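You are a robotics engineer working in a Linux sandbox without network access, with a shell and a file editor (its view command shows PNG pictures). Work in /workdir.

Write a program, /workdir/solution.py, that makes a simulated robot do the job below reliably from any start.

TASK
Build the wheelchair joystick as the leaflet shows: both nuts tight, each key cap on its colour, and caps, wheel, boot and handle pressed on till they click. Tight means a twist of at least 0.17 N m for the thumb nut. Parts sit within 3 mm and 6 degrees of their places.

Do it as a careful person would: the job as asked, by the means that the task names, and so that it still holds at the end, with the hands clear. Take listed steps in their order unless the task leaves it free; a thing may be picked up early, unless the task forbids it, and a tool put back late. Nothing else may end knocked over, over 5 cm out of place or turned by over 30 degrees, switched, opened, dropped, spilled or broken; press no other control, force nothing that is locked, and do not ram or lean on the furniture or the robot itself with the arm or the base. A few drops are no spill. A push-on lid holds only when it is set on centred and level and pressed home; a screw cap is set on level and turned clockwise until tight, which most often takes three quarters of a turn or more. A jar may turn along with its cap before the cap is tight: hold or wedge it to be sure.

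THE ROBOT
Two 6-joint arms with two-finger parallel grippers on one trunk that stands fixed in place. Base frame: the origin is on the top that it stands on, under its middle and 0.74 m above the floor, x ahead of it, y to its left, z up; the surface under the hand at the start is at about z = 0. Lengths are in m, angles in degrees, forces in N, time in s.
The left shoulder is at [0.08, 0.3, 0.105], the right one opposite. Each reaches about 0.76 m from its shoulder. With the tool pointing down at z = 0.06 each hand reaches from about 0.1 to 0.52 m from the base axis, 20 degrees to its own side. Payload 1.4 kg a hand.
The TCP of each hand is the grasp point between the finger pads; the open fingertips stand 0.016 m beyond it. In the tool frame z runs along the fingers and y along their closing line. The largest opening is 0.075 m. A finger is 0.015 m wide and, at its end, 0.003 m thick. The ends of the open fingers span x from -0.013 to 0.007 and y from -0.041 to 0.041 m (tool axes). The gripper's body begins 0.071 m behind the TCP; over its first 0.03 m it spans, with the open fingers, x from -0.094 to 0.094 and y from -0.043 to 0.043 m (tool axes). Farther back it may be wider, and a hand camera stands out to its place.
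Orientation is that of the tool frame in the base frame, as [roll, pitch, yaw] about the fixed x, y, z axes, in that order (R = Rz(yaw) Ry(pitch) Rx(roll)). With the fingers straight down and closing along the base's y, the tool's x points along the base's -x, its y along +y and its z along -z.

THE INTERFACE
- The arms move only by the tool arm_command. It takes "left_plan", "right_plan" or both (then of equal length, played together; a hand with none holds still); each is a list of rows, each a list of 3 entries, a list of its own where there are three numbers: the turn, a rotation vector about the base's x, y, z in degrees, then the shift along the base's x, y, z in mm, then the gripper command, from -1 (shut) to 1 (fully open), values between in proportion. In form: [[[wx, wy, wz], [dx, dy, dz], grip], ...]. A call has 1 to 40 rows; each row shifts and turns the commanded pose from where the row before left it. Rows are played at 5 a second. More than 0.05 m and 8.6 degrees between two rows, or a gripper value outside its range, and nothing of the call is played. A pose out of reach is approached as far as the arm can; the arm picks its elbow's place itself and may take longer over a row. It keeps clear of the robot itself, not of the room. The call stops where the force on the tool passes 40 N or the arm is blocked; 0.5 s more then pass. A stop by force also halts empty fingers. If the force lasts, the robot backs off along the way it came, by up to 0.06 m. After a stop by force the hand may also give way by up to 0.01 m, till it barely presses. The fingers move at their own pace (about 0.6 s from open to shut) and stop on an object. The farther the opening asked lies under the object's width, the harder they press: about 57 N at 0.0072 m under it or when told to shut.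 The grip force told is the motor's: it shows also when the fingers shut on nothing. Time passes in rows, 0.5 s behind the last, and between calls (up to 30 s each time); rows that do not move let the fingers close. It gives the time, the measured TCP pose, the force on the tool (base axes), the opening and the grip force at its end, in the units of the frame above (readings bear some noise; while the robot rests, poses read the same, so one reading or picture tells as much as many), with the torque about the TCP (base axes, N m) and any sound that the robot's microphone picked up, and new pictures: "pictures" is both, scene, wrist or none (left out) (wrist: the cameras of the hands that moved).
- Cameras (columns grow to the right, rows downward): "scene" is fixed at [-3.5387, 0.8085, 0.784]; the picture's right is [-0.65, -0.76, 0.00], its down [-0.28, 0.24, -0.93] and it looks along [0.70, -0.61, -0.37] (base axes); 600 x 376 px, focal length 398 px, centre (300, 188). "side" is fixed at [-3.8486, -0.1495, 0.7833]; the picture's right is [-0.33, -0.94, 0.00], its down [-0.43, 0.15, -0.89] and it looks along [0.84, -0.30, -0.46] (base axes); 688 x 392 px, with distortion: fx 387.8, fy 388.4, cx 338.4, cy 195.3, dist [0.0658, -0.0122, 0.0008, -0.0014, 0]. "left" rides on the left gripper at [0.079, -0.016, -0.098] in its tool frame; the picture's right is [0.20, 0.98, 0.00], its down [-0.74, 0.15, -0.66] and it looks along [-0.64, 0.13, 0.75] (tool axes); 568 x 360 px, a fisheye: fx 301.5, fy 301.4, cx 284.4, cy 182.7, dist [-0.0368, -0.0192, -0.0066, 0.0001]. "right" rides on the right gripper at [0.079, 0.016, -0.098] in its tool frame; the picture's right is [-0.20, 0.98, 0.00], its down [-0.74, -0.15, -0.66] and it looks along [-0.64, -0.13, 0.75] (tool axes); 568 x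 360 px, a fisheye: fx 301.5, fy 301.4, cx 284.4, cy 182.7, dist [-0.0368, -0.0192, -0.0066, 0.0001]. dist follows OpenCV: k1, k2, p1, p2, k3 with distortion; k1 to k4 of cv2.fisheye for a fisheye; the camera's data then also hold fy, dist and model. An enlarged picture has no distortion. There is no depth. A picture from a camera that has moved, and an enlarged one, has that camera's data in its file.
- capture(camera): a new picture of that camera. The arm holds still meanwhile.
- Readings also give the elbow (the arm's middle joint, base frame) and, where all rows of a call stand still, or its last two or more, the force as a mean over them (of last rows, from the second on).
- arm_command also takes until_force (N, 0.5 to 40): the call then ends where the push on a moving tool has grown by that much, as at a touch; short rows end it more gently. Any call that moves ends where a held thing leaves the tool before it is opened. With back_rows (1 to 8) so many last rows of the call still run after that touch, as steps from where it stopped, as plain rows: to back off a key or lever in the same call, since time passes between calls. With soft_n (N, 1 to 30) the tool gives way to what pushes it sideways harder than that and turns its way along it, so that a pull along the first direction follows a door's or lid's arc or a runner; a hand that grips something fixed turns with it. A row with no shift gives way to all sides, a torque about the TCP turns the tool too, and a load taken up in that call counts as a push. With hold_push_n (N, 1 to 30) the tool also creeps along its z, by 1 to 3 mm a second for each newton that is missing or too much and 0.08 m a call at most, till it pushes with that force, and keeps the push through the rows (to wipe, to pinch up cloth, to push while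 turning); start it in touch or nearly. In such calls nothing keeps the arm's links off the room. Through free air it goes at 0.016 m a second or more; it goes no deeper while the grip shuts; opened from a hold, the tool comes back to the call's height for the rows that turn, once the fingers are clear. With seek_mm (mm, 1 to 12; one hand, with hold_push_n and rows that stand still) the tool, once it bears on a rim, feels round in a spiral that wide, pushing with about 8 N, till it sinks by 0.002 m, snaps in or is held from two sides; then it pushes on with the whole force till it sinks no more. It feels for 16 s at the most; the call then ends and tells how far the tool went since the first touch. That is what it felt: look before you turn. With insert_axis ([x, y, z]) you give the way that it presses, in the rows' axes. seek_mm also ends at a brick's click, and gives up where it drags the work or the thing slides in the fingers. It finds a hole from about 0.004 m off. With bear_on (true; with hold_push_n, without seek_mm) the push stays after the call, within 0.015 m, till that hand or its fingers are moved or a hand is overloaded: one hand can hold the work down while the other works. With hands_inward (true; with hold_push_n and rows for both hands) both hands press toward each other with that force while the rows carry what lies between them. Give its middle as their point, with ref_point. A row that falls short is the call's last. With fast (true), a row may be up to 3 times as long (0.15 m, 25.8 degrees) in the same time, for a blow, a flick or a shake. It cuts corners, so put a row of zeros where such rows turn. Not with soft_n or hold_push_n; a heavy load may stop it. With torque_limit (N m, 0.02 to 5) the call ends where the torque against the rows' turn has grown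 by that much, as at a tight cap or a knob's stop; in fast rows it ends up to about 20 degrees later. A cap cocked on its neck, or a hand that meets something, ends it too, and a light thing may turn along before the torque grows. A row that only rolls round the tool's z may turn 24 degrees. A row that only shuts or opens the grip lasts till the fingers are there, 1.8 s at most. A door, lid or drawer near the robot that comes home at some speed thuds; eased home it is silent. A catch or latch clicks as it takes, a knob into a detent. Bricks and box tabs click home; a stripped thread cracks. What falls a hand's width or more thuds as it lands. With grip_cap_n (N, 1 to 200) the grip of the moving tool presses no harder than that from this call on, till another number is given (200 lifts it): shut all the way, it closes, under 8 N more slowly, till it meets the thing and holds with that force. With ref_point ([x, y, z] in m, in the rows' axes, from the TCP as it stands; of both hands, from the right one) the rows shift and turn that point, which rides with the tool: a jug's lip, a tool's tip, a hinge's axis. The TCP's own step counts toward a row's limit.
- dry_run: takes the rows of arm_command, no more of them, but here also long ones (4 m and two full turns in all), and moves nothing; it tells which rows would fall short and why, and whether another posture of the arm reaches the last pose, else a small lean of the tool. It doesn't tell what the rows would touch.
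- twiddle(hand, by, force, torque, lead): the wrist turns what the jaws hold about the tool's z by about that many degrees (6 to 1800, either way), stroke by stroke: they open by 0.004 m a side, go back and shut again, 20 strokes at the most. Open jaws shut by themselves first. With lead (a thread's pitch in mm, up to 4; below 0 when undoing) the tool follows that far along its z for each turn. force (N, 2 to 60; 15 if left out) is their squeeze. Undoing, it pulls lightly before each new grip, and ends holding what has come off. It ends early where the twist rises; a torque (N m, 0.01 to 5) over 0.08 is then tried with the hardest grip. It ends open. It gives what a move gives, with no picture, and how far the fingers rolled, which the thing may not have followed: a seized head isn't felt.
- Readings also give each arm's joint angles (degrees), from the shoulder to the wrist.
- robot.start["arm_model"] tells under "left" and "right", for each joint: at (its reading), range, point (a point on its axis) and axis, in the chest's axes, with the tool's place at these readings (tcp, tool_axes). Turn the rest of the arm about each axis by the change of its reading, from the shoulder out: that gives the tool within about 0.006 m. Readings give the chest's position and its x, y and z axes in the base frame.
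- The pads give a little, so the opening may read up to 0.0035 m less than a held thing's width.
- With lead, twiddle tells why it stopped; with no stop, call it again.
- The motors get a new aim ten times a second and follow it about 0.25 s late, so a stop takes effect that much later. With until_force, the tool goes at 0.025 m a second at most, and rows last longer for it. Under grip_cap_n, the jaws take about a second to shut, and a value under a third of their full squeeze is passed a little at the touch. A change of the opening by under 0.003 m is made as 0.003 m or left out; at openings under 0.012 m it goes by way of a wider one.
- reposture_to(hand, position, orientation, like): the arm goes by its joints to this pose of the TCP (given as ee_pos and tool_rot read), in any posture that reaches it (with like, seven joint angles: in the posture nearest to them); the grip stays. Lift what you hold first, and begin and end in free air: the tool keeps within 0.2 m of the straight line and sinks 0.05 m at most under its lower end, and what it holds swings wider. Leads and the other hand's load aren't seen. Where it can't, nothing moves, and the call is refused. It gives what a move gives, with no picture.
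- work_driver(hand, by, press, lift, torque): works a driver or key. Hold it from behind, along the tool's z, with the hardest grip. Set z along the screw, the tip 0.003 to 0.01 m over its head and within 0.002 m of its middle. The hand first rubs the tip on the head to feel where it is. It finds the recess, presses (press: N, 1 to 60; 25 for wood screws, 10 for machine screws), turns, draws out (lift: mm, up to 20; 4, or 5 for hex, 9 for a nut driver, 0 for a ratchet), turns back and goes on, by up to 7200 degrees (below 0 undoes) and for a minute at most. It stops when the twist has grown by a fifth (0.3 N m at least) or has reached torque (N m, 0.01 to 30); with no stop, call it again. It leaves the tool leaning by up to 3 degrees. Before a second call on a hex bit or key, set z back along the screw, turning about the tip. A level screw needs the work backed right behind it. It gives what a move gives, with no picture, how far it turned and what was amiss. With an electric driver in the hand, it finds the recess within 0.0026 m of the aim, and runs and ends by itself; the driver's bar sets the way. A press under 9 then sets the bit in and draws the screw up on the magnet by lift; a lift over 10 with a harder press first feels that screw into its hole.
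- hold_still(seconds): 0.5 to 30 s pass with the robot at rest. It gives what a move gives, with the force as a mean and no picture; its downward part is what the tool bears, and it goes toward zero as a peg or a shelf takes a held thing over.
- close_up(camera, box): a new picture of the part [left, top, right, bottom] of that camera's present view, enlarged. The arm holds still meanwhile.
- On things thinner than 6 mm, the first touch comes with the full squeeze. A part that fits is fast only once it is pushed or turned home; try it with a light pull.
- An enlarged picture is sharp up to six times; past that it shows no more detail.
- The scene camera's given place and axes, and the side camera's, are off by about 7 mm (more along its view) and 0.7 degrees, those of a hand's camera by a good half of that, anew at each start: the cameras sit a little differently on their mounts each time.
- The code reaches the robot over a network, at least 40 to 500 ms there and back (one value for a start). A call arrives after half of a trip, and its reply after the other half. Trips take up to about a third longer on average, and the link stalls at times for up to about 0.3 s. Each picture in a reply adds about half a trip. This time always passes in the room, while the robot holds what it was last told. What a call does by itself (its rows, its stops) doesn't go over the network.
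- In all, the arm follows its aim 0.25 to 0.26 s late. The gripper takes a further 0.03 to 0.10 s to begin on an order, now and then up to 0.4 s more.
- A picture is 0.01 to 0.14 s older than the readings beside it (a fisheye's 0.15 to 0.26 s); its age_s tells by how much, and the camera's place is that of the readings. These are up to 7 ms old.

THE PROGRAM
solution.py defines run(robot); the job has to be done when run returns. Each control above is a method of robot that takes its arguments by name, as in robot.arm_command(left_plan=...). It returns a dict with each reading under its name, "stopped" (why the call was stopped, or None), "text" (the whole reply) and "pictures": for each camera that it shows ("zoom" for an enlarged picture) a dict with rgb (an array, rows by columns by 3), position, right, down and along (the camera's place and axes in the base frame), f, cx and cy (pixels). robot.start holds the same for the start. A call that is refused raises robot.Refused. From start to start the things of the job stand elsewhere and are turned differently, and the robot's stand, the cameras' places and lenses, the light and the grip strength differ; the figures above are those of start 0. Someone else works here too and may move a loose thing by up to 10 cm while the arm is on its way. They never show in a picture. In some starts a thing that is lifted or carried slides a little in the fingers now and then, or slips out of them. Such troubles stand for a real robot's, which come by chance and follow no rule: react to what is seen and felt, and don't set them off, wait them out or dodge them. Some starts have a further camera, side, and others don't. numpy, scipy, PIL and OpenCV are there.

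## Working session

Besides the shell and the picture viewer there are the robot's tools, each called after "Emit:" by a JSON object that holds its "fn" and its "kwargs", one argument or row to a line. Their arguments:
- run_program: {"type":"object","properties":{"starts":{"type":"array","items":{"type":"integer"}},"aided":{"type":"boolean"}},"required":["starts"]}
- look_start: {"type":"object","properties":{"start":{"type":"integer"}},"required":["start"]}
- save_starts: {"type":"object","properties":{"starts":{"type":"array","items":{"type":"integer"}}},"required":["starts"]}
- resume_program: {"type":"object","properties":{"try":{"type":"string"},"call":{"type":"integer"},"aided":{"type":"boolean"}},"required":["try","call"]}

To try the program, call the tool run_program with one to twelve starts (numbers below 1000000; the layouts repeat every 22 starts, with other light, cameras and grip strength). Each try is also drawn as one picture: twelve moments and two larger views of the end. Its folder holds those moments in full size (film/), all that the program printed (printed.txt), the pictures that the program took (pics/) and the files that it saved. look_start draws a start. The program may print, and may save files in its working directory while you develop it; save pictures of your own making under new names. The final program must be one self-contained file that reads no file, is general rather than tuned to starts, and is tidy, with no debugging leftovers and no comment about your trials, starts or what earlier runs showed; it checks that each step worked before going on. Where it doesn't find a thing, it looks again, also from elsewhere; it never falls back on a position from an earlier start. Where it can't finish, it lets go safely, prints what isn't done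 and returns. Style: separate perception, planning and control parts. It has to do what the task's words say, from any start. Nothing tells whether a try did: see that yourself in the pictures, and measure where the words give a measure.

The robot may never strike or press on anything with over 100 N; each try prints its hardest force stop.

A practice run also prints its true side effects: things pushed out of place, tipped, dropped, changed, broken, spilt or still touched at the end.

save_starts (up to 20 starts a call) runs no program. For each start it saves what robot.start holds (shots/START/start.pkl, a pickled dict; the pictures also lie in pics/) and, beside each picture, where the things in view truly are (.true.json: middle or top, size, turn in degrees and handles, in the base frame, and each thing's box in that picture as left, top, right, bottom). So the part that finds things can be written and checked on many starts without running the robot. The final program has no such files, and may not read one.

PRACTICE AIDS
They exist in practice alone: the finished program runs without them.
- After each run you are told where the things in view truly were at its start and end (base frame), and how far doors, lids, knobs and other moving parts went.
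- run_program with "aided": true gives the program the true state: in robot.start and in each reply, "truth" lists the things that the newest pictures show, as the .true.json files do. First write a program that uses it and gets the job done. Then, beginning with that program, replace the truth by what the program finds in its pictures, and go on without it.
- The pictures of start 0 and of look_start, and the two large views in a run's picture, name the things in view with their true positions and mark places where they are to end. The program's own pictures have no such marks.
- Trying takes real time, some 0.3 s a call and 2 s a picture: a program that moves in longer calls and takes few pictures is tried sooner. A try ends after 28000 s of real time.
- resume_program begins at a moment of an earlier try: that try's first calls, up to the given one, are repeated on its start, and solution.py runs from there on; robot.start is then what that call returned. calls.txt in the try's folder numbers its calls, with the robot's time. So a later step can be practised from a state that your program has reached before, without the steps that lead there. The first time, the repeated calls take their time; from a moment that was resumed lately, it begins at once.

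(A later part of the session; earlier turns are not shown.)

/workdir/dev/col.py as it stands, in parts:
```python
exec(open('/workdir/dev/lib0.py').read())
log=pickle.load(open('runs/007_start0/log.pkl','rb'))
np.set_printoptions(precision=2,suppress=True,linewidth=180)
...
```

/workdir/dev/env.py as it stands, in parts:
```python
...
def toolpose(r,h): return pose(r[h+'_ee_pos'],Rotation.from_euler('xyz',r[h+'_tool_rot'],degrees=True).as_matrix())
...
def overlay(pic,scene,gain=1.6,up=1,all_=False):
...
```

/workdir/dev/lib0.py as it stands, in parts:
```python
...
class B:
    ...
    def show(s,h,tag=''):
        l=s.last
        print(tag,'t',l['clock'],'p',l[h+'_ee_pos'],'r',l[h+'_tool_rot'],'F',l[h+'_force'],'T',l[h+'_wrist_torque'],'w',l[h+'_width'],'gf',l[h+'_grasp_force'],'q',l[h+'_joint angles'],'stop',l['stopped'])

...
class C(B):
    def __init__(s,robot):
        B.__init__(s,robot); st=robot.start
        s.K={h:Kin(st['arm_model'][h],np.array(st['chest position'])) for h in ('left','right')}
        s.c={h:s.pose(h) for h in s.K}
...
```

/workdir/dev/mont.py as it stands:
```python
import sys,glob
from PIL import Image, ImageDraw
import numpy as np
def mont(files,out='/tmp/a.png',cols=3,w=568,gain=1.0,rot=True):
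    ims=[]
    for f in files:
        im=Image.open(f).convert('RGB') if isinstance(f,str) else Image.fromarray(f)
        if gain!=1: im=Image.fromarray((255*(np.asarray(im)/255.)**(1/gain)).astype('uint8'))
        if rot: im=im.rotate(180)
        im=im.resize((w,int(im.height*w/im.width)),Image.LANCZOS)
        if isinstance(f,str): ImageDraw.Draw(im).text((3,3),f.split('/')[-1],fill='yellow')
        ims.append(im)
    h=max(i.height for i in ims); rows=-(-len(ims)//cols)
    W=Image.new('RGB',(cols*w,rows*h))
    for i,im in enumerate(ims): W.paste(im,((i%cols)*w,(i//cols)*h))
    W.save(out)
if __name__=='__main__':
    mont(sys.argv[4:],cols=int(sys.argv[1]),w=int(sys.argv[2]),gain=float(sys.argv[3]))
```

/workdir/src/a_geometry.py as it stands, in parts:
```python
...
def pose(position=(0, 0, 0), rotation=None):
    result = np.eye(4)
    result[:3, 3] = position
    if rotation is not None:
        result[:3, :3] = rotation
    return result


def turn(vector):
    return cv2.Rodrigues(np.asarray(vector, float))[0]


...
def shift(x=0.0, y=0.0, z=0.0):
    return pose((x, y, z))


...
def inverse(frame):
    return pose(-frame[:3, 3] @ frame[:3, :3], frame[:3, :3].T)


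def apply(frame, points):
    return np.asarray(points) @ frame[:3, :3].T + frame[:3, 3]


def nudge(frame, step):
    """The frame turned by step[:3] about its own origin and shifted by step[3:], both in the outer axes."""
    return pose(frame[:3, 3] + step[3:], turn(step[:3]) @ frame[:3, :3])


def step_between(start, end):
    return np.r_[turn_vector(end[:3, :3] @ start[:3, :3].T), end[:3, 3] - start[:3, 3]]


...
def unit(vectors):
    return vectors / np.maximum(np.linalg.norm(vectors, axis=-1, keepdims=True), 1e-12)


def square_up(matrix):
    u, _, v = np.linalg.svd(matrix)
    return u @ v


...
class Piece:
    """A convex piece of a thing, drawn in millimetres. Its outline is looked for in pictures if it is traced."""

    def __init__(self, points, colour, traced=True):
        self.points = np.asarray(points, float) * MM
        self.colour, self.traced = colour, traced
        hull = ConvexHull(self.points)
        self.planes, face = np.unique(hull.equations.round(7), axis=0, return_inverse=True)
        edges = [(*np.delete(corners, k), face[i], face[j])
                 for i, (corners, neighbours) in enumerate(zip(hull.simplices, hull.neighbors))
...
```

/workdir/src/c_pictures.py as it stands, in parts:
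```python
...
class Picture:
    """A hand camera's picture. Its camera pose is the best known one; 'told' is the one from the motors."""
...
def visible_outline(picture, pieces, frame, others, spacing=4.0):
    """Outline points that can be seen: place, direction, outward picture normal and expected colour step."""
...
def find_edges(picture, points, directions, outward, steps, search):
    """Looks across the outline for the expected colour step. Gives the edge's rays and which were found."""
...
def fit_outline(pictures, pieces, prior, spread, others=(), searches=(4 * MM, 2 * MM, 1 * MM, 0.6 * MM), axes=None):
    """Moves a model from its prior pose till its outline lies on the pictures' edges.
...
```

View /tmp/a.png

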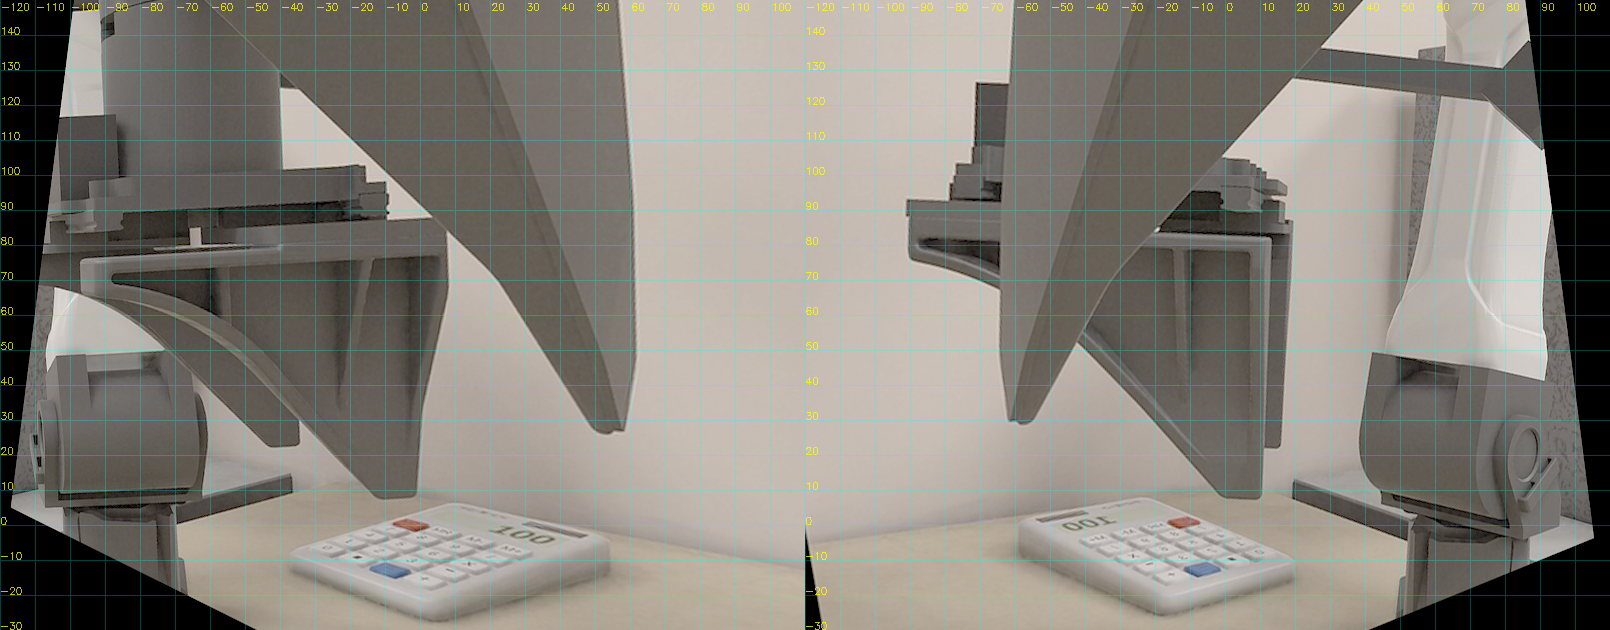

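```bash
cd /workdir; cat > src/b_models.py <<'E'
TABLE = np.ones(3)
DARK = np.array([0.27, 0.30, 0.36])
E
cat > dev/meas.py <<'E'
from scipy.optimize import least_squares
def tablecol(p):
    a=p.rgb[::3,::3].reshape(-1,3).astype(float)+1; r=a[:,0]/a[:,1]; b=a[:,2]/a[:,1]
    ok=(r>1.08)&(r<1.25)&(b>0.7)&(b<0.87)&(a[:,1]>55); return np.median(a[ok],0)
def measure(fn,par,free,views,groups,spread,searches,others=lambda v:[],psig=3.0,verbose=True):
    """views: list of (picture, group, extra); groups: list of poses; fn(par,extra)->[(points_mm,colour,traced)]"""
    par=dict(par); p0=dict(par); G=[g.copy() for g in groups]; sp=np.array(spread,float)*np.repeat([DEG,MM],3)
    for search in searches:
        obs=[]
        for v in views:
            pic,g,ex=v; pcs=[Piece(*a) for a in fn(par,ex)]
            P,D,O,S=visible_outline(pic,pcs,G[g],others(v),3.0)
            if len(P)<4: continue
            r,f=find_edges(pic,P,D,O,S,search); n=unit(np.cross(D,r)); n*=np.sign((n*O).sum(1))[:,None]; eye=pic.camera[:3,3]
            sup=np.array([np.abs((apply(G[g],pc.points)@O.T).max(0)-(P*O).sum(1))+10*(not pc.traced)+np.maximum(0,pc.gap(apply(inverse(G[g]),P))) for pc in pcs]); k=sup.argmin(0)
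            obs.append((g,ex,n[f],k[f],eye,(0.1*MM+0.3*np.linalg.norm(P-eye,axis=1)/pic.focal[0])[f]))
        def res(x):
            q=dict(par); q.update(zip(free,x)); out=[]; cache={}; S=x[len(free):].reshape(-1,6)*np.repeat([DEG,MM],3)
            for g,ex,n,k,eye,sg in obs:
                if ex not in cache: cache[ex]=[np.array(a[0])*MM for a in fn(q,ex)]
                F=nudge(G[g],S[g]); e=np.zeros(len(n))
                for j in np.unique(k): e[k==j]=((apply(F,cache[ex][j])-eye)@n[k==j].T).max(0)
                out.append(e/sg)
            e=np.concatenate(out); res.e=e; c=max(1.0,search/MM); e=np.sign(e)*c*np.sqrt(np.log1p((e/c)**2))*0.4
            return np.r_[e,[(q[k]-p0[k])/psig for k in free],np.concatenate([step_between(a,nudge(b,s))/sp for a,b,s in zip(groups,G,S)])]
        s=least_squares(res,np.r_[[par[k] for k in free],np.zeros(6*len(G))],max_nfev=6,diff_step=None)
        par.update(zip(free,s.x)); G=[nudge(g,d*np.repeat([DEG,MM],3)) for g,d in zip(G,s.x[len(free):].reshape(-1,6))]
    sd=np.sqrt(np.diag(np.linalg.inv(s.jac.T@s.jac)))
    if verbose: print(' '.join(f'{k}={par[k]:.2f}({d:.2f})' for k,d in zip(free,sd)),'| med res',np.median(np.abs(res.e)).round(2),len(res.e))
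    return par,G
E
cat > dev/m_fing.py <<'E'
exec(open('dev/env.py').read()); exec(open('dev/meas.py').read())
log=pickle.load(open('runs/007_start0/log.pkl','rb'))
def fn(p,w):
    g=lambda k:p[k]; out=[]
    def lev(z,xb,xf,t,tb,xo=0): y=p['sl']*(16-z)/50+p['y0']; return [(xb,y,z),(xf,y,z),(xf-xo,y+t,z),(xb,y+tb,z)]
    A=lev(p['zt'],p['xb0']+0.6,p['xf']-0.6,p['t0']-0.8,1.5)+lev(p['zt']-1,p['xb0']-0.8,p['xf'],p['t0'],2); Bk=lev(p['zk'],p['xbk'],p['xfk'],p['tk'],4); Cc=lev(-38,p['xb2'],p['xf2'],p['t2'],6)
    for s in (-1,1):
        for pts in (A+Bk,Bk+Cc): out.append(([(x,s*(y+w/2),z) for x,y,z in pts],DARK,True))
    return out
par=dict(sl=0.6,y0=0,zt=16,xb0=-5,xf=6,t0=2.8,zk=-10,xbk=-29,xfk=6,tk=8,xb2=-58,xf2=6,t2=23)
V=[]
for i in range(1,13):
    p=Picture(list(log[i][1]['pictures'].values())[0]); p.table_colour=tablecol(p)
    T=toolpose(log[i][2],'right'); 
    if i==1: M=inverse(T)@p.told; print(M*[1,1,1,1000])
    p.camera=M; V.append((p,0,log[i][2]['right_width']*1000))
print([v[2] for v in V])
par,G=measure(fn,par,[],V,[np.eye(4)],[.01,.01,.01,4,4,4],[8*MM,5*MM,3*MM])
par,G=measure(fn,par,['sl','y0','xb0','t0','zk','xbk','xfk','tk','xb2','xf2','t2'],V,G,[.3,.3,.3,4,4,4],[3*MM,2*MM,1*MM,1*MM,.6*MM])
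print(step_between(np.eye(4),G[0])/np.repeat([DEG,MM],3))
mont([overlay(V[i][0],[([Piece(*a) for a in fn(par,V[i][2])],G[0])],all_=True) for i in (1,2,4,8,10,0)],cols=3,w=568)
E
python3 dev/m_fing.py
```

```text
[[  -0.2    -0.74   -0.64   78.06]
 [   0.98   -0.15   -0.13   16.17]
 [   0.     -0.66    0.75  -97.48]
 [   0.      0.      0.   1000.  ]]
[75.0, 75.0, 75.0, 49.0, 49.0, 49.0, 23.0, 23.0, 23.0, 0.0, 0.0, 0.0]
 | med res 3.15 3191
sl=1.34(0.09) y0=-0.38(0.04) xb0=-7.29(0.38) t0=2.59(0.04) zk=-12.54(0.80) xbk=-30.60(0.68) xfk=6.35(0.33) tk=5.95(0.50) xb2=-62.96(1.24) xf2=5.68(0.47) t2=20.32(0.44) | med res 1.11 2779
[ 0.46 -0.07  0.22 -3.82  0.67 -1.64]
```

View /tmp/a.png

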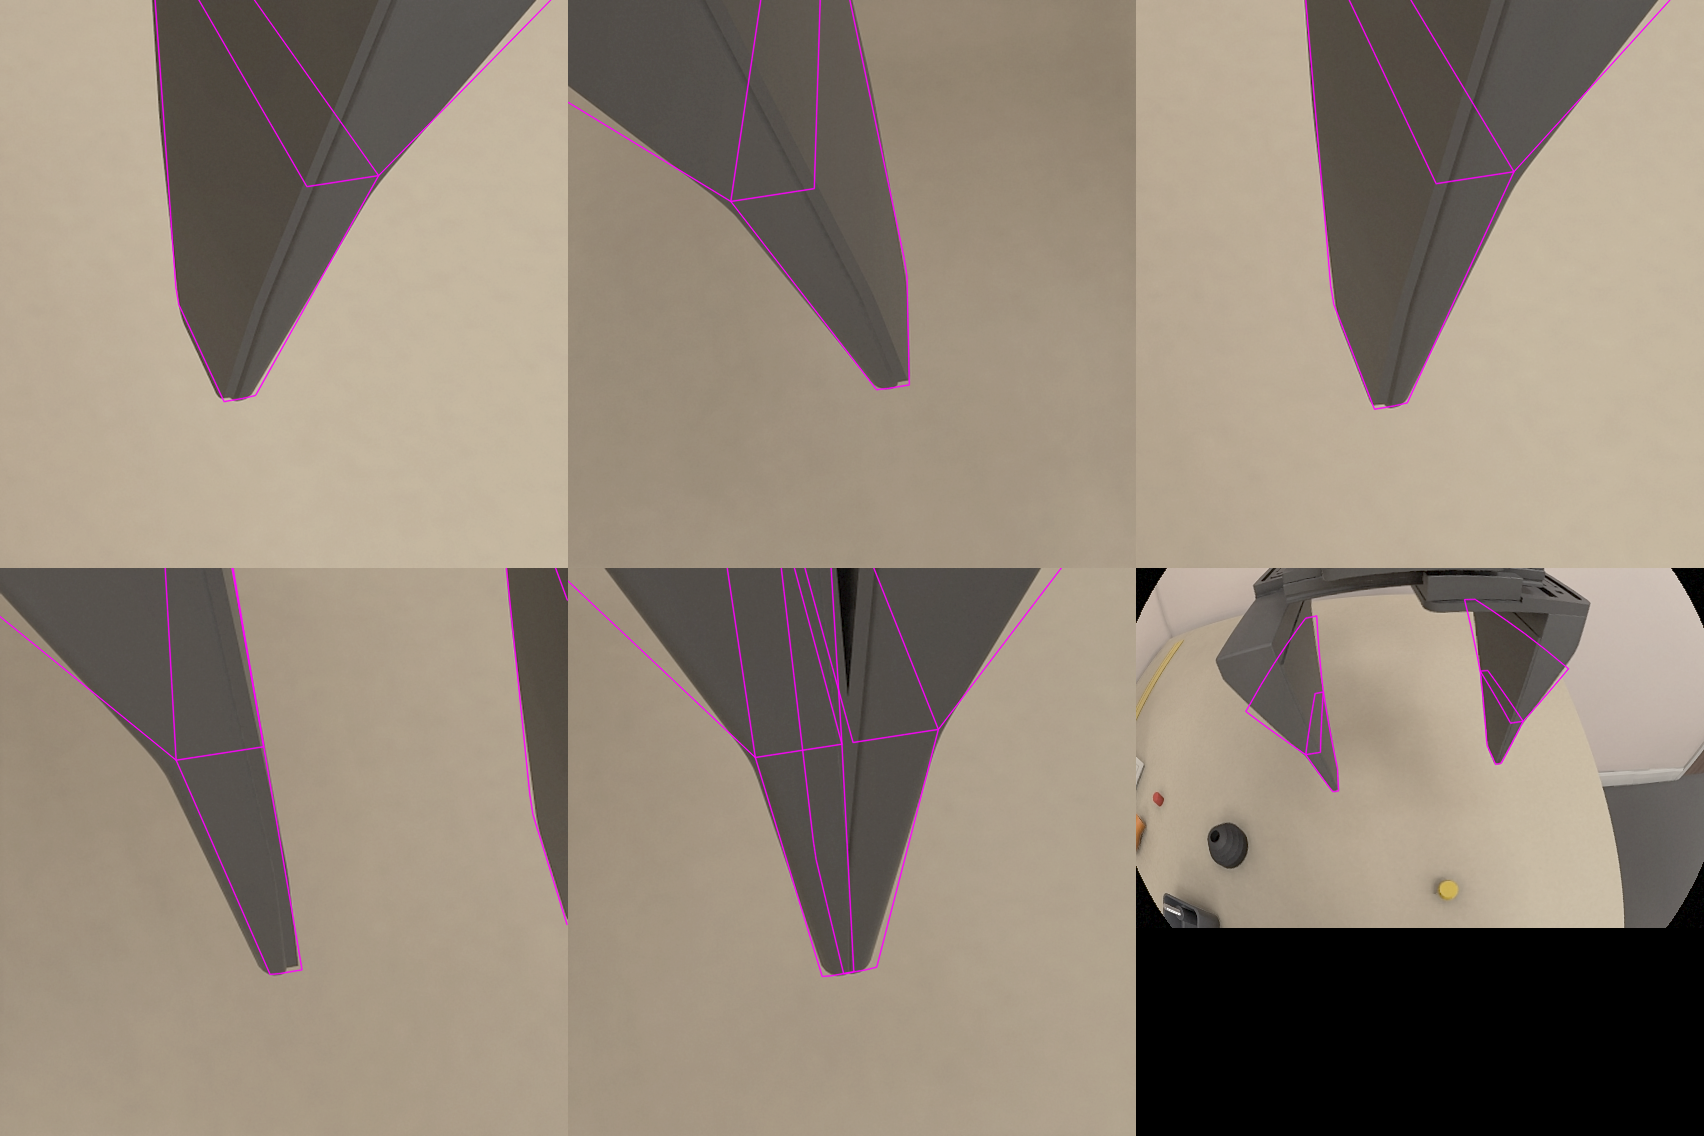

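```bash
cd /workdir; cat > dev/m_fing.py <<'E'
exec(open('dev/env.py').read()); exec(open('dev/meas.py').read())
log=pickle.load(open('runs/007_start0/log.pkl','rb'))
ST=[pickle.load(open(f'shots/{s}/start.pkl','rb')) for s in range(20)]
for h in ('left','right'):
    Ms=[inverse(toolpose(s,h))@Picture(s['pictures'][h]).told for s in ST]; D=np.array([step_between(Ms[0],m)/np.repeat([DEG,MM],3) for m in Ms]); print(h,Ms[0][:3,3]*1000,D.mean(0),D.std(0),np.std([s['pictures'][h]['f'] for s in ST]))
M=Ms[0]
def fn(p,k):
    w=p['w%d'%k]; out=[]
    def lev(z,xb,xf,t,tb,yb=0): y=p['sl']*(16-z)/50; return [(xb,y+yb,z),(xf,y,z),(xf,t,z),(xb,tb,z)]
    A=lev(15.7,p['xb0'],p['xf']-0.3,p['t0']-0.8,1.5)+[(p['xf']-0.6,p['t0']/2+0.3,16)]+lev(14.7,p['xb0']-1,p['xf'],p['t0'],2.5)
    Bk=lev(p['zk'],p['xbk'],p['xf'],p['tk'],4.5); Cc=lev(-25,p['xb2'],p['xf'],p['t2'],8); Dd=lev(-46,p['xb3'],p['xf'],p['t3'],12)
    for s in (-1,1):
        for pts in (A+Bk,Bk+Cc,Cc+Dd): out.append(([(x,s*(y+w/2),z) for x,y,z in pts],DARK,True))
    return out
par=dict(sl=1.0,xb0=-6,xf=6,t0=2.8,zk=-10,xbk=-29,tk=7,xb2=-44,t2=14,xb3=-68,t3=24,w0=75,w1=49,w2=23,w3=0)
V=[]
for i in range(1,13):
    p=Picture(list(log[i][1]['pictures'].values())[0]); p.table_colour=tablecol(p)
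    p.camera=M; V.append((p,0,(i-1)//3))
par,G=measure(fn,par,[],V,[shift(-.003,0,-.001)],[.01,.01,.01,4,4,4],[4*MM,3*MM],verbose=False)
par,G=measure(fn,par,['sl','xb0','t0','zk','xbk','tk','xb2','t2','t3','xb3','w1','w2','w3'],V,G,[.2,.2,.2,4,4,4],[3*MM,2*MM,1*MM,1*MM,.6*MM])
print(step_between(np.eye(4),G[0])/np.repeat([DEG,MM],3))
mont([overlay(V[i][0],[([Piece(*a) for a in fn(par,V[i][2])],G[0])]) for i in (1,2,10,0)],cols=4,w=480)
pcs=[Piece(*a) for a in fn(par,0)]
for h in ('left','right'):
    D=[]
    for s in ST:
        p=Picture(s['pictures'][h]); p.table_colour=tablecol(p); p.camera=inverse(toolpose(s,h))@p.told
        f=fit_outline([p],pcs,np.eye(4),[.01,.01,.01,5,5,5],searches=np.array([8,5,3,2])*MM); f=fit_outline([p],pcs,f.pose,[.3,.3,.3,5,5,5],searches=np.array([2,1,1])*MM)
        D.append(np.r_[step_between(np.eye(4),f.pose)/np.repeat([DEG,MM],3),f.support])
    D=np.array(D); print(h,D.mean(0),D.std(0)); print(D[[1,3,13]], np.sort(D[:,6]))
E
python3 dev/m_fing.py
```

```text
left [ 78.79 -15.91 -97.82] [-0.14  0.08  0.04 -0.28 -0.31  0.02] [0.06 0.05 0.06 0.27 0.4  0.19] 0.0
right [ 78.3   16.07 -97.46] [-0.11  0.09  0.02  0.23  0.09  0.42] [0.06 0.05 0.05 0.45 0.34 0.53] 0.0
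sl=1.33(0.06) xb0=-5.28(0.38) t0=2.73(0.25) zk=-9.98(0.14) xbk=-29.79(0.21) tk=6.98(0.05) xb2=-37.67(3.00) t2=13.31(0.10) t3=22.68(0.40) xb3=-67.99(1.23) w1=48.94(0.05) w2=22.85(0.06) w3=-2.31(0.09) | med res 0.52 3337
[ 0.22 -0.01  0.21 -4.98  0.12  0.36]
left [ 0.09  0.38  0.01  0.26  0.5  -1.1   0.58] [0.17 0.14 0.13 3.06 3.08 3.12 0.05]
[[ 0.24  0.27 -0.07  1.17 -2.44 -5.2   0.61]
 [-0.44  0.33  0.32  0.58  5.93 -1.16  0.56]
 [ 0.21  0.44 -0.03  2.92  4.43 -7.57  0.62]] [0.43 0.49 0.55 0.56 0.56 0.58 0.59 0.59 0.59 0.6  0.6  0.6  0.6  0.61 0.61 0.62 0.62 0.62 0.63 0.63]
right [-0.05  0.34 -0.01 -0.25 -0.45 -0.88  0.6 ] [0.17 0.13 0.1  4.7  2.09 4.48 0.03]
[[ 0.14  0.39 -0.05 -0.95 -2.68 -2.77  0.61]
 [-0.06  0.36  0.    1.28  1.85 -2.28  0.57]
 [ 0.32  0.48 -0.12  0.02  1.4   2.96  0.66]] [0.52 0.55 0.55 0.57 0.57 0.6  0.6  0.61 0.61 0.61 0.61 0.61 0.61 0.61 0.62 0.62 0.62 0.63 0.63 0.66]
```

View /tmp/a.png

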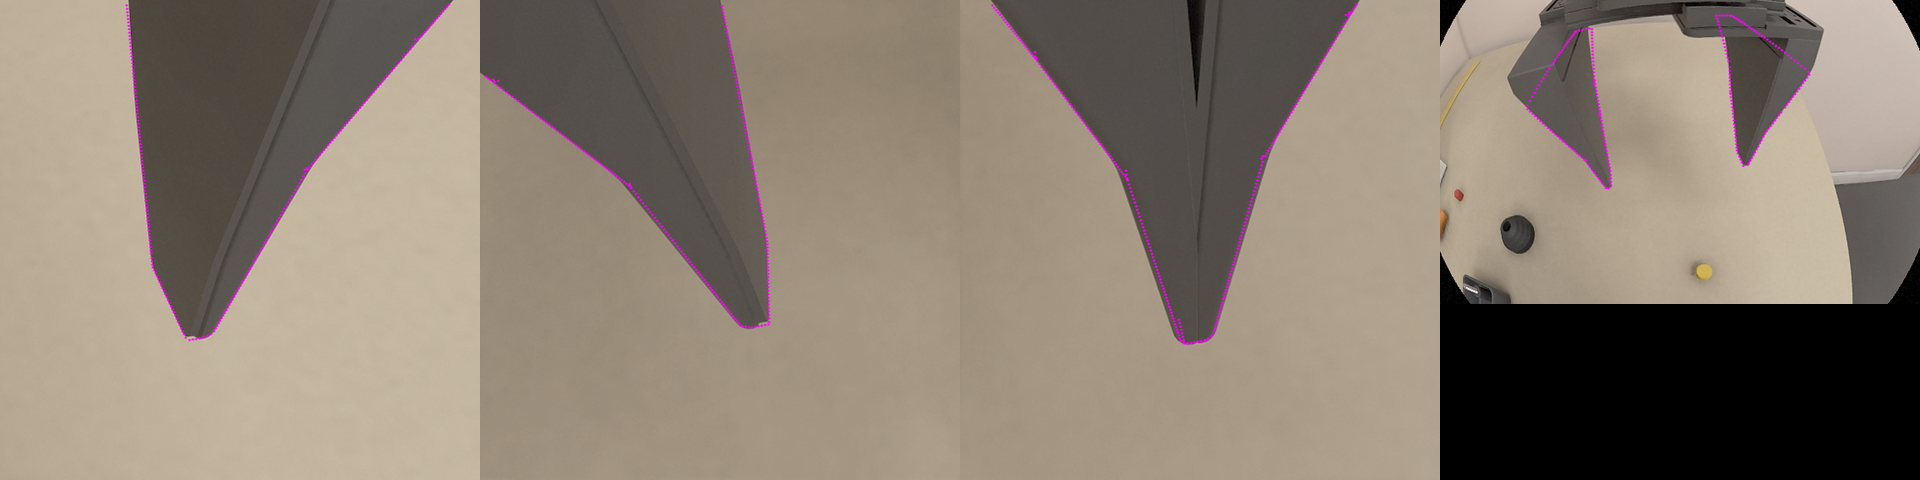

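```bash
cd /workdir; cat > src/b_arm_model.py <<'E'
DOWN = pose(rotation=np.diag([-1.0, 1.0, -1.0]))


class Linkage:
    """An arm's joints: base turn, shoulder, elbow, wrist pitch, wrist sway and roll, all in radians."""

    def __init__(self, model, chest):
        point, axis = np.array(model["point"]) + chest, np.array(model["axis"])
        tool = pose(np.array(model["tcp"]) + chest, square_up(np.array(model["tool_axes"]).T))
        self.base = np.array([point[0, 0], point[0, 1], point[1, 2]])
        self.shoulder = np.linalg.norm(point[1] - self.base)
        self.upper, self.fore = np.linalg.norm(point[3] - point[1]), np.linalg.norm(point[4] - point[3])
        self.crank = (model["at"][1] + model["at"][3]) * DEG - np.arccos((point[4, 2] - point[3, 2]) / self.fore)
        along = unit(np.cross(axis[4], axis[5]))
        drop = along * ((point[5] - point[4]) @ along)
        self.drop = np.linalg.norm(drop)
        self.wrist = apply(inverse(tool), point[4] + drop) * (1, 0, 1)
        limits = np.array(model["range"])[[0, 1, 3, 4, 5, 6]]
        limits[0] = np.sort(limits[0] * np.sign(axis[0, 2]))
        limits[4] -= 90
        self.limits = limits * DEG

    def joints(self, angles):
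        """The tool's pose, and a point on and the direction of each joint's axis."""
        heading = turn((0, 0, angles[0]))
        pitches = np.cumsum(angles[1:4]) - (0, self.crank, 0)
        links = np.c_[np.sin(pitches), np.zeros(3), np.cos(pitches)] * [[self.upper], [self.fore], [self.drop]]
        points = self.base + np.cumsum(np.r_[[(0, 0, 0), (self.shoulder, 0, 0)], links, [(0, 0, 0)]], 0) @ heading.T
        pitched = heading @ turn((0, pitches[2] - np.pi, 0))
        rotation = pitched @ turn((angles[4], 0, 0)) @ DOWN[:3, :3] @ turn((0, 0, angles[5]))
        axes = np.array([(0, 0, 1), heading[:, 1], heading[:, 1], heading[:, 1], pitched[:, 0], rotation[:, 2]])
        return pose(points[5] - rotation @ self.wrist, rotation), points, axes

    def tool(self, angles):
        return self.joints(angles)[0]

    def angles(self, tool):
        """The joint angles for a tool pose, or None if it is too far away. Joint limits are not heeded."""
        wrist = apply(tool, self.wrist) - self.base
        heading = np.arctan2(wrist[1], wrist[0])
        local = turn((0, 0, -heading)) @ tool[:3, :3]
        sway, pitch = np.arcsin(np.clip(local[1, 2], -1, 1)), np.arctan2(-local[0, 2], -local[2, 2])
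        roll = np.arctan2(local[1, 0], local[1, 1])
        out = np.hypot(wrist[0], wrist[1]) - self.shoulder + self.drop * np.sin(pitch)
        up = wrist[2] + self.drop * np.cos(pitch)
        cosine = (out ** 2 + up ** 2 - self.upper ** 2 - self.fore ** 2) / (2 * self.upper * self.fore)
        if abs(cosine) > 0.995:
            return None
        bend = np.arccos(cosine)
        shoulder = np.arctan2(out, up) - np.arctan2(self.fore * np.sin(bend), self.upper + self.fore * cosine)
        return np.array([heading, shoulder, bend + self.crank, pitch + np.pi - shoulder - bend - self.crank, sway, roll])

    def loads(self, angles):
        """A rough measure of the weight that each joint bears, in N m."""
        tool, points, axes = self.joints(angles)
        centres = np.r_[(points[1:4] + points[2:5]) / 2, [apply(tool, (-0.035, 0, -0.12))]]
        weights = np.array([12.0, 9.0, 6.0, 9.0])[:, None] * (0, 0, -1)
        return np.array([axis @ np.cross(centres[first:] - point, weights[first:]).sum(0)
                         for point, axis, first in zip(points, axes, (0, 0, 1, 2, 3, 3))])


E
python3 - <<'E'
exec(open('dev/env.py').read())
for run in ('005_start1','005_start3'):
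  log=pickle.load(open(f'runs/{run}/log.pkl','rb')); st=log[0][1]
  for h in ('left','right'):
    L=Linkage(st['arm_model'][h],np.array(st['chest position'])); print(L.base*1e3,L.shoulder,L.upper,L.fore,L.crank/DEG,L.drop,L.wrist*1e3)
    E=[];Ms=[];R=[]
    for hh,r in log[1:]:
        if hh!=h: continue
        T=toolpose(r,h); a=L.angles(T); q=np.array(r[h+'_joint angles'])[[0,1,3,4,5,6]]; s=1 if h=='right' else -1
        E.append(a/DEG-[s*q[0],q[1],q[2],q[3],-s*(q[4]-90),s*q[5]]); R.append(np.abs(step_between(T,L.tool(a))).max()); Ms.append(inverse(T)@Picture(r['pictures'][h]).told)
    D=np.array([step_between(Ms[0],m)/np.repeat([DEG,MM],3) for m in Ms])
    print(np.mean(E,0),np.std(E,0),max(R),'M',Ms[0][:3,3]*1e3+D.mean(0)[3:],D.std(0),(inverse(toolpose(st,h))@Picture(st['pictures'][h]).told)[:3,3]*1e3)
E
```

```text
[ 60.1 300.1 105. ] 0.020000249998437525 0.26398159026720025 0.2522615111347746 13.781863277535896 0.0740440735701104 [ -43.98    0.   -166.29]
[-0.03 -0.02  0.03 -0.02  0.01 -0.03] [0.05 0.04 0.04 0.05 0.05 0.05] 6.030868301791809e-16 M [ 78.48 -15.91 -97.78] [0.04 0.04 0.03 0.32 0.21 0.19] [ 78.14 -15.91 -97.77]
[  60.1 -299.9  105. ] 0.020000249998437525 0.2640816919061221 0.2521580853353705 13.747381235446333 0.07395504712256146 [ -43.96    0.   -166.36]
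[-0.01 -0.01  0.    0.    0.   -0.01] [0.05 0.05 0.04 0.04 0.03 0.04] 5.49347906602143e-16 M [ 78.89  15.95 -97.19] [0.04 0.04 0.03 0.5  0.38 0.2 ] [ 78.51  15.54 -96.96]
[ 60.  300.1 105. ] 0.020000249998437525 0.264067888998265 0.2522195868682684 13.753199062385791 0.07394479304083208 [ -44.02   -0.   -166.36]
[-0.02  0.02 -0.03  0.01  0.01 -0.02] [0.05 0.05 0.05 0.05 0.05 0.05] 6.557776867409993e-16 M [ 78.69 -16.   -97.88] [0.05 0.03 0.03 0.32 0.18 0.19] [ 78.6  -15.71 -97.93]
[  60.  -299.9  105. ] 0.020000999975001255 0.26403859566358856 0.2522624823472567 13.757317417309242 0.07398674584757006 [ -44.05    0.   -166.29]
[-0.02  0.    0.01 -0.   -0.01 -0.02] [0.05 0.05 0.03 0.04 0.05 0.06] 4.956669875557175e-16 M [ 78.68  15.99 -97.26] [0.04 0.06 0.03 0.48 0.25 0.18] [ 78.22  15.94 -97.17]
```

```bash
cd /workdir && ls -la . src dev runs && wc -l src/*.py dev/*.py
```

```text
.:
total 40
drwxr-xr-x  8 agent agent 4096 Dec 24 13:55 .
drwxr-xr-x 22 root  root  4096 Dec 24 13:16 ..
drwxr-xr-x  2 agent agent 4096 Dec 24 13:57 dev
drwxr-xr-x  2 agent agent 4096 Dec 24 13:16 pics
drwxr-xr-x 10 agent agent 4096 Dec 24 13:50 runs
drwxr-xr-x 22 agent agent 4096 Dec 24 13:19 shots
-rw-r--r--  1 agent agent 2511 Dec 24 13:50 solution.py
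drwxr-xr-x  2 agent agent 4096 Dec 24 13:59 src
drwxr-xr-x  3 agent agent 4096 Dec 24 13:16 start0

dev:
total 48
drwxr-xr-x 2 agent agent 4096 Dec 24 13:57 .
drwxr-xr-x 8 agent agent 4096 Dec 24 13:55 ..
-rw-r--r-- 1 agent agent 3088 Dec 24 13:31 ba0.py
-rw-r--r-- 1 agent agent 3411 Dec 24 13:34 ba1.py
-rw-r--r-- 1 agent agent  387 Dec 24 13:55 col.py
-rw-r--r-- 1 agent agent 2101 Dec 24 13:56 env.py
-rw-r--r-- 1 agent agent 4553 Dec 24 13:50 lib0.py
-rw-r--r-- 1 agent agent 2186 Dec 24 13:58 m_fing.py
-rw-r--r-- 1 agent agent 2314 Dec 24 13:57 meas.py
-rw-r--r-- 1 agent agent  853 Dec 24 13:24 mont.py
-rw-r--r-- 1 agent agent 1217 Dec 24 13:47 plot.py

runs:
total 40
drwxr-xr-x 10 agent agent 4096 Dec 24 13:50 .
drwxr-xr-x  8 agent agent 4096 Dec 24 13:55 ..
drwxr-xr-x  3 agent agent 4096 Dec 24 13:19 002_start1
drwxr-xr-x  4 agent agent 4096 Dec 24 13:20 003_start1
drwxr-xr-x  4 agent agent 4096 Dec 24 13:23 004_start0
drwxr-xr-x  4 agent agent 4096 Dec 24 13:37 005_start1
drwxr-xr-x  4 agent agent 4096 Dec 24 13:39 005_start13
drwxr-xr-x  4 agent agent 4096 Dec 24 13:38 005_start3
drwxr-xr-x  4 agent agent 4096 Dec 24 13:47 006_start3
drwxr-xr-x  4 agent agent 4096 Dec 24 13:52 007_start0

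src:
total 36
drwxr-xr-x 2 agent agent  4096 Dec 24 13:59 .
drwxr-xr-x 8 agent agent  4096 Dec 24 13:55 ..
-rw-r--r-- 1 agent agent  5661 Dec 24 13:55 a_geometry.py
-rw-r--r-- 1 agent agent  3506 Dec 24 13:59 b_arm_model.py
-rw-r--r-- 1 agent agent    55 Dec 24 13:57 b_models.py
-rw-r--r-- 1 agent agent 10257 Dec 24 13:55 c_pictures.py
  161 src/a_geometry.py
   61 src/b_arm_model.py
    2 src/b_models.py
  186 src/c_pictures.py
   56 dev/ba0.py
   48 dev/ba1.py
    6 dev/col.py
   29 dev/env.py
   87 dev/lib0.py
   31 dev/m_fing.py
   30 dev/meas.py
   18 dev/mont.py
   17 dev/plot.py
  732 total
```

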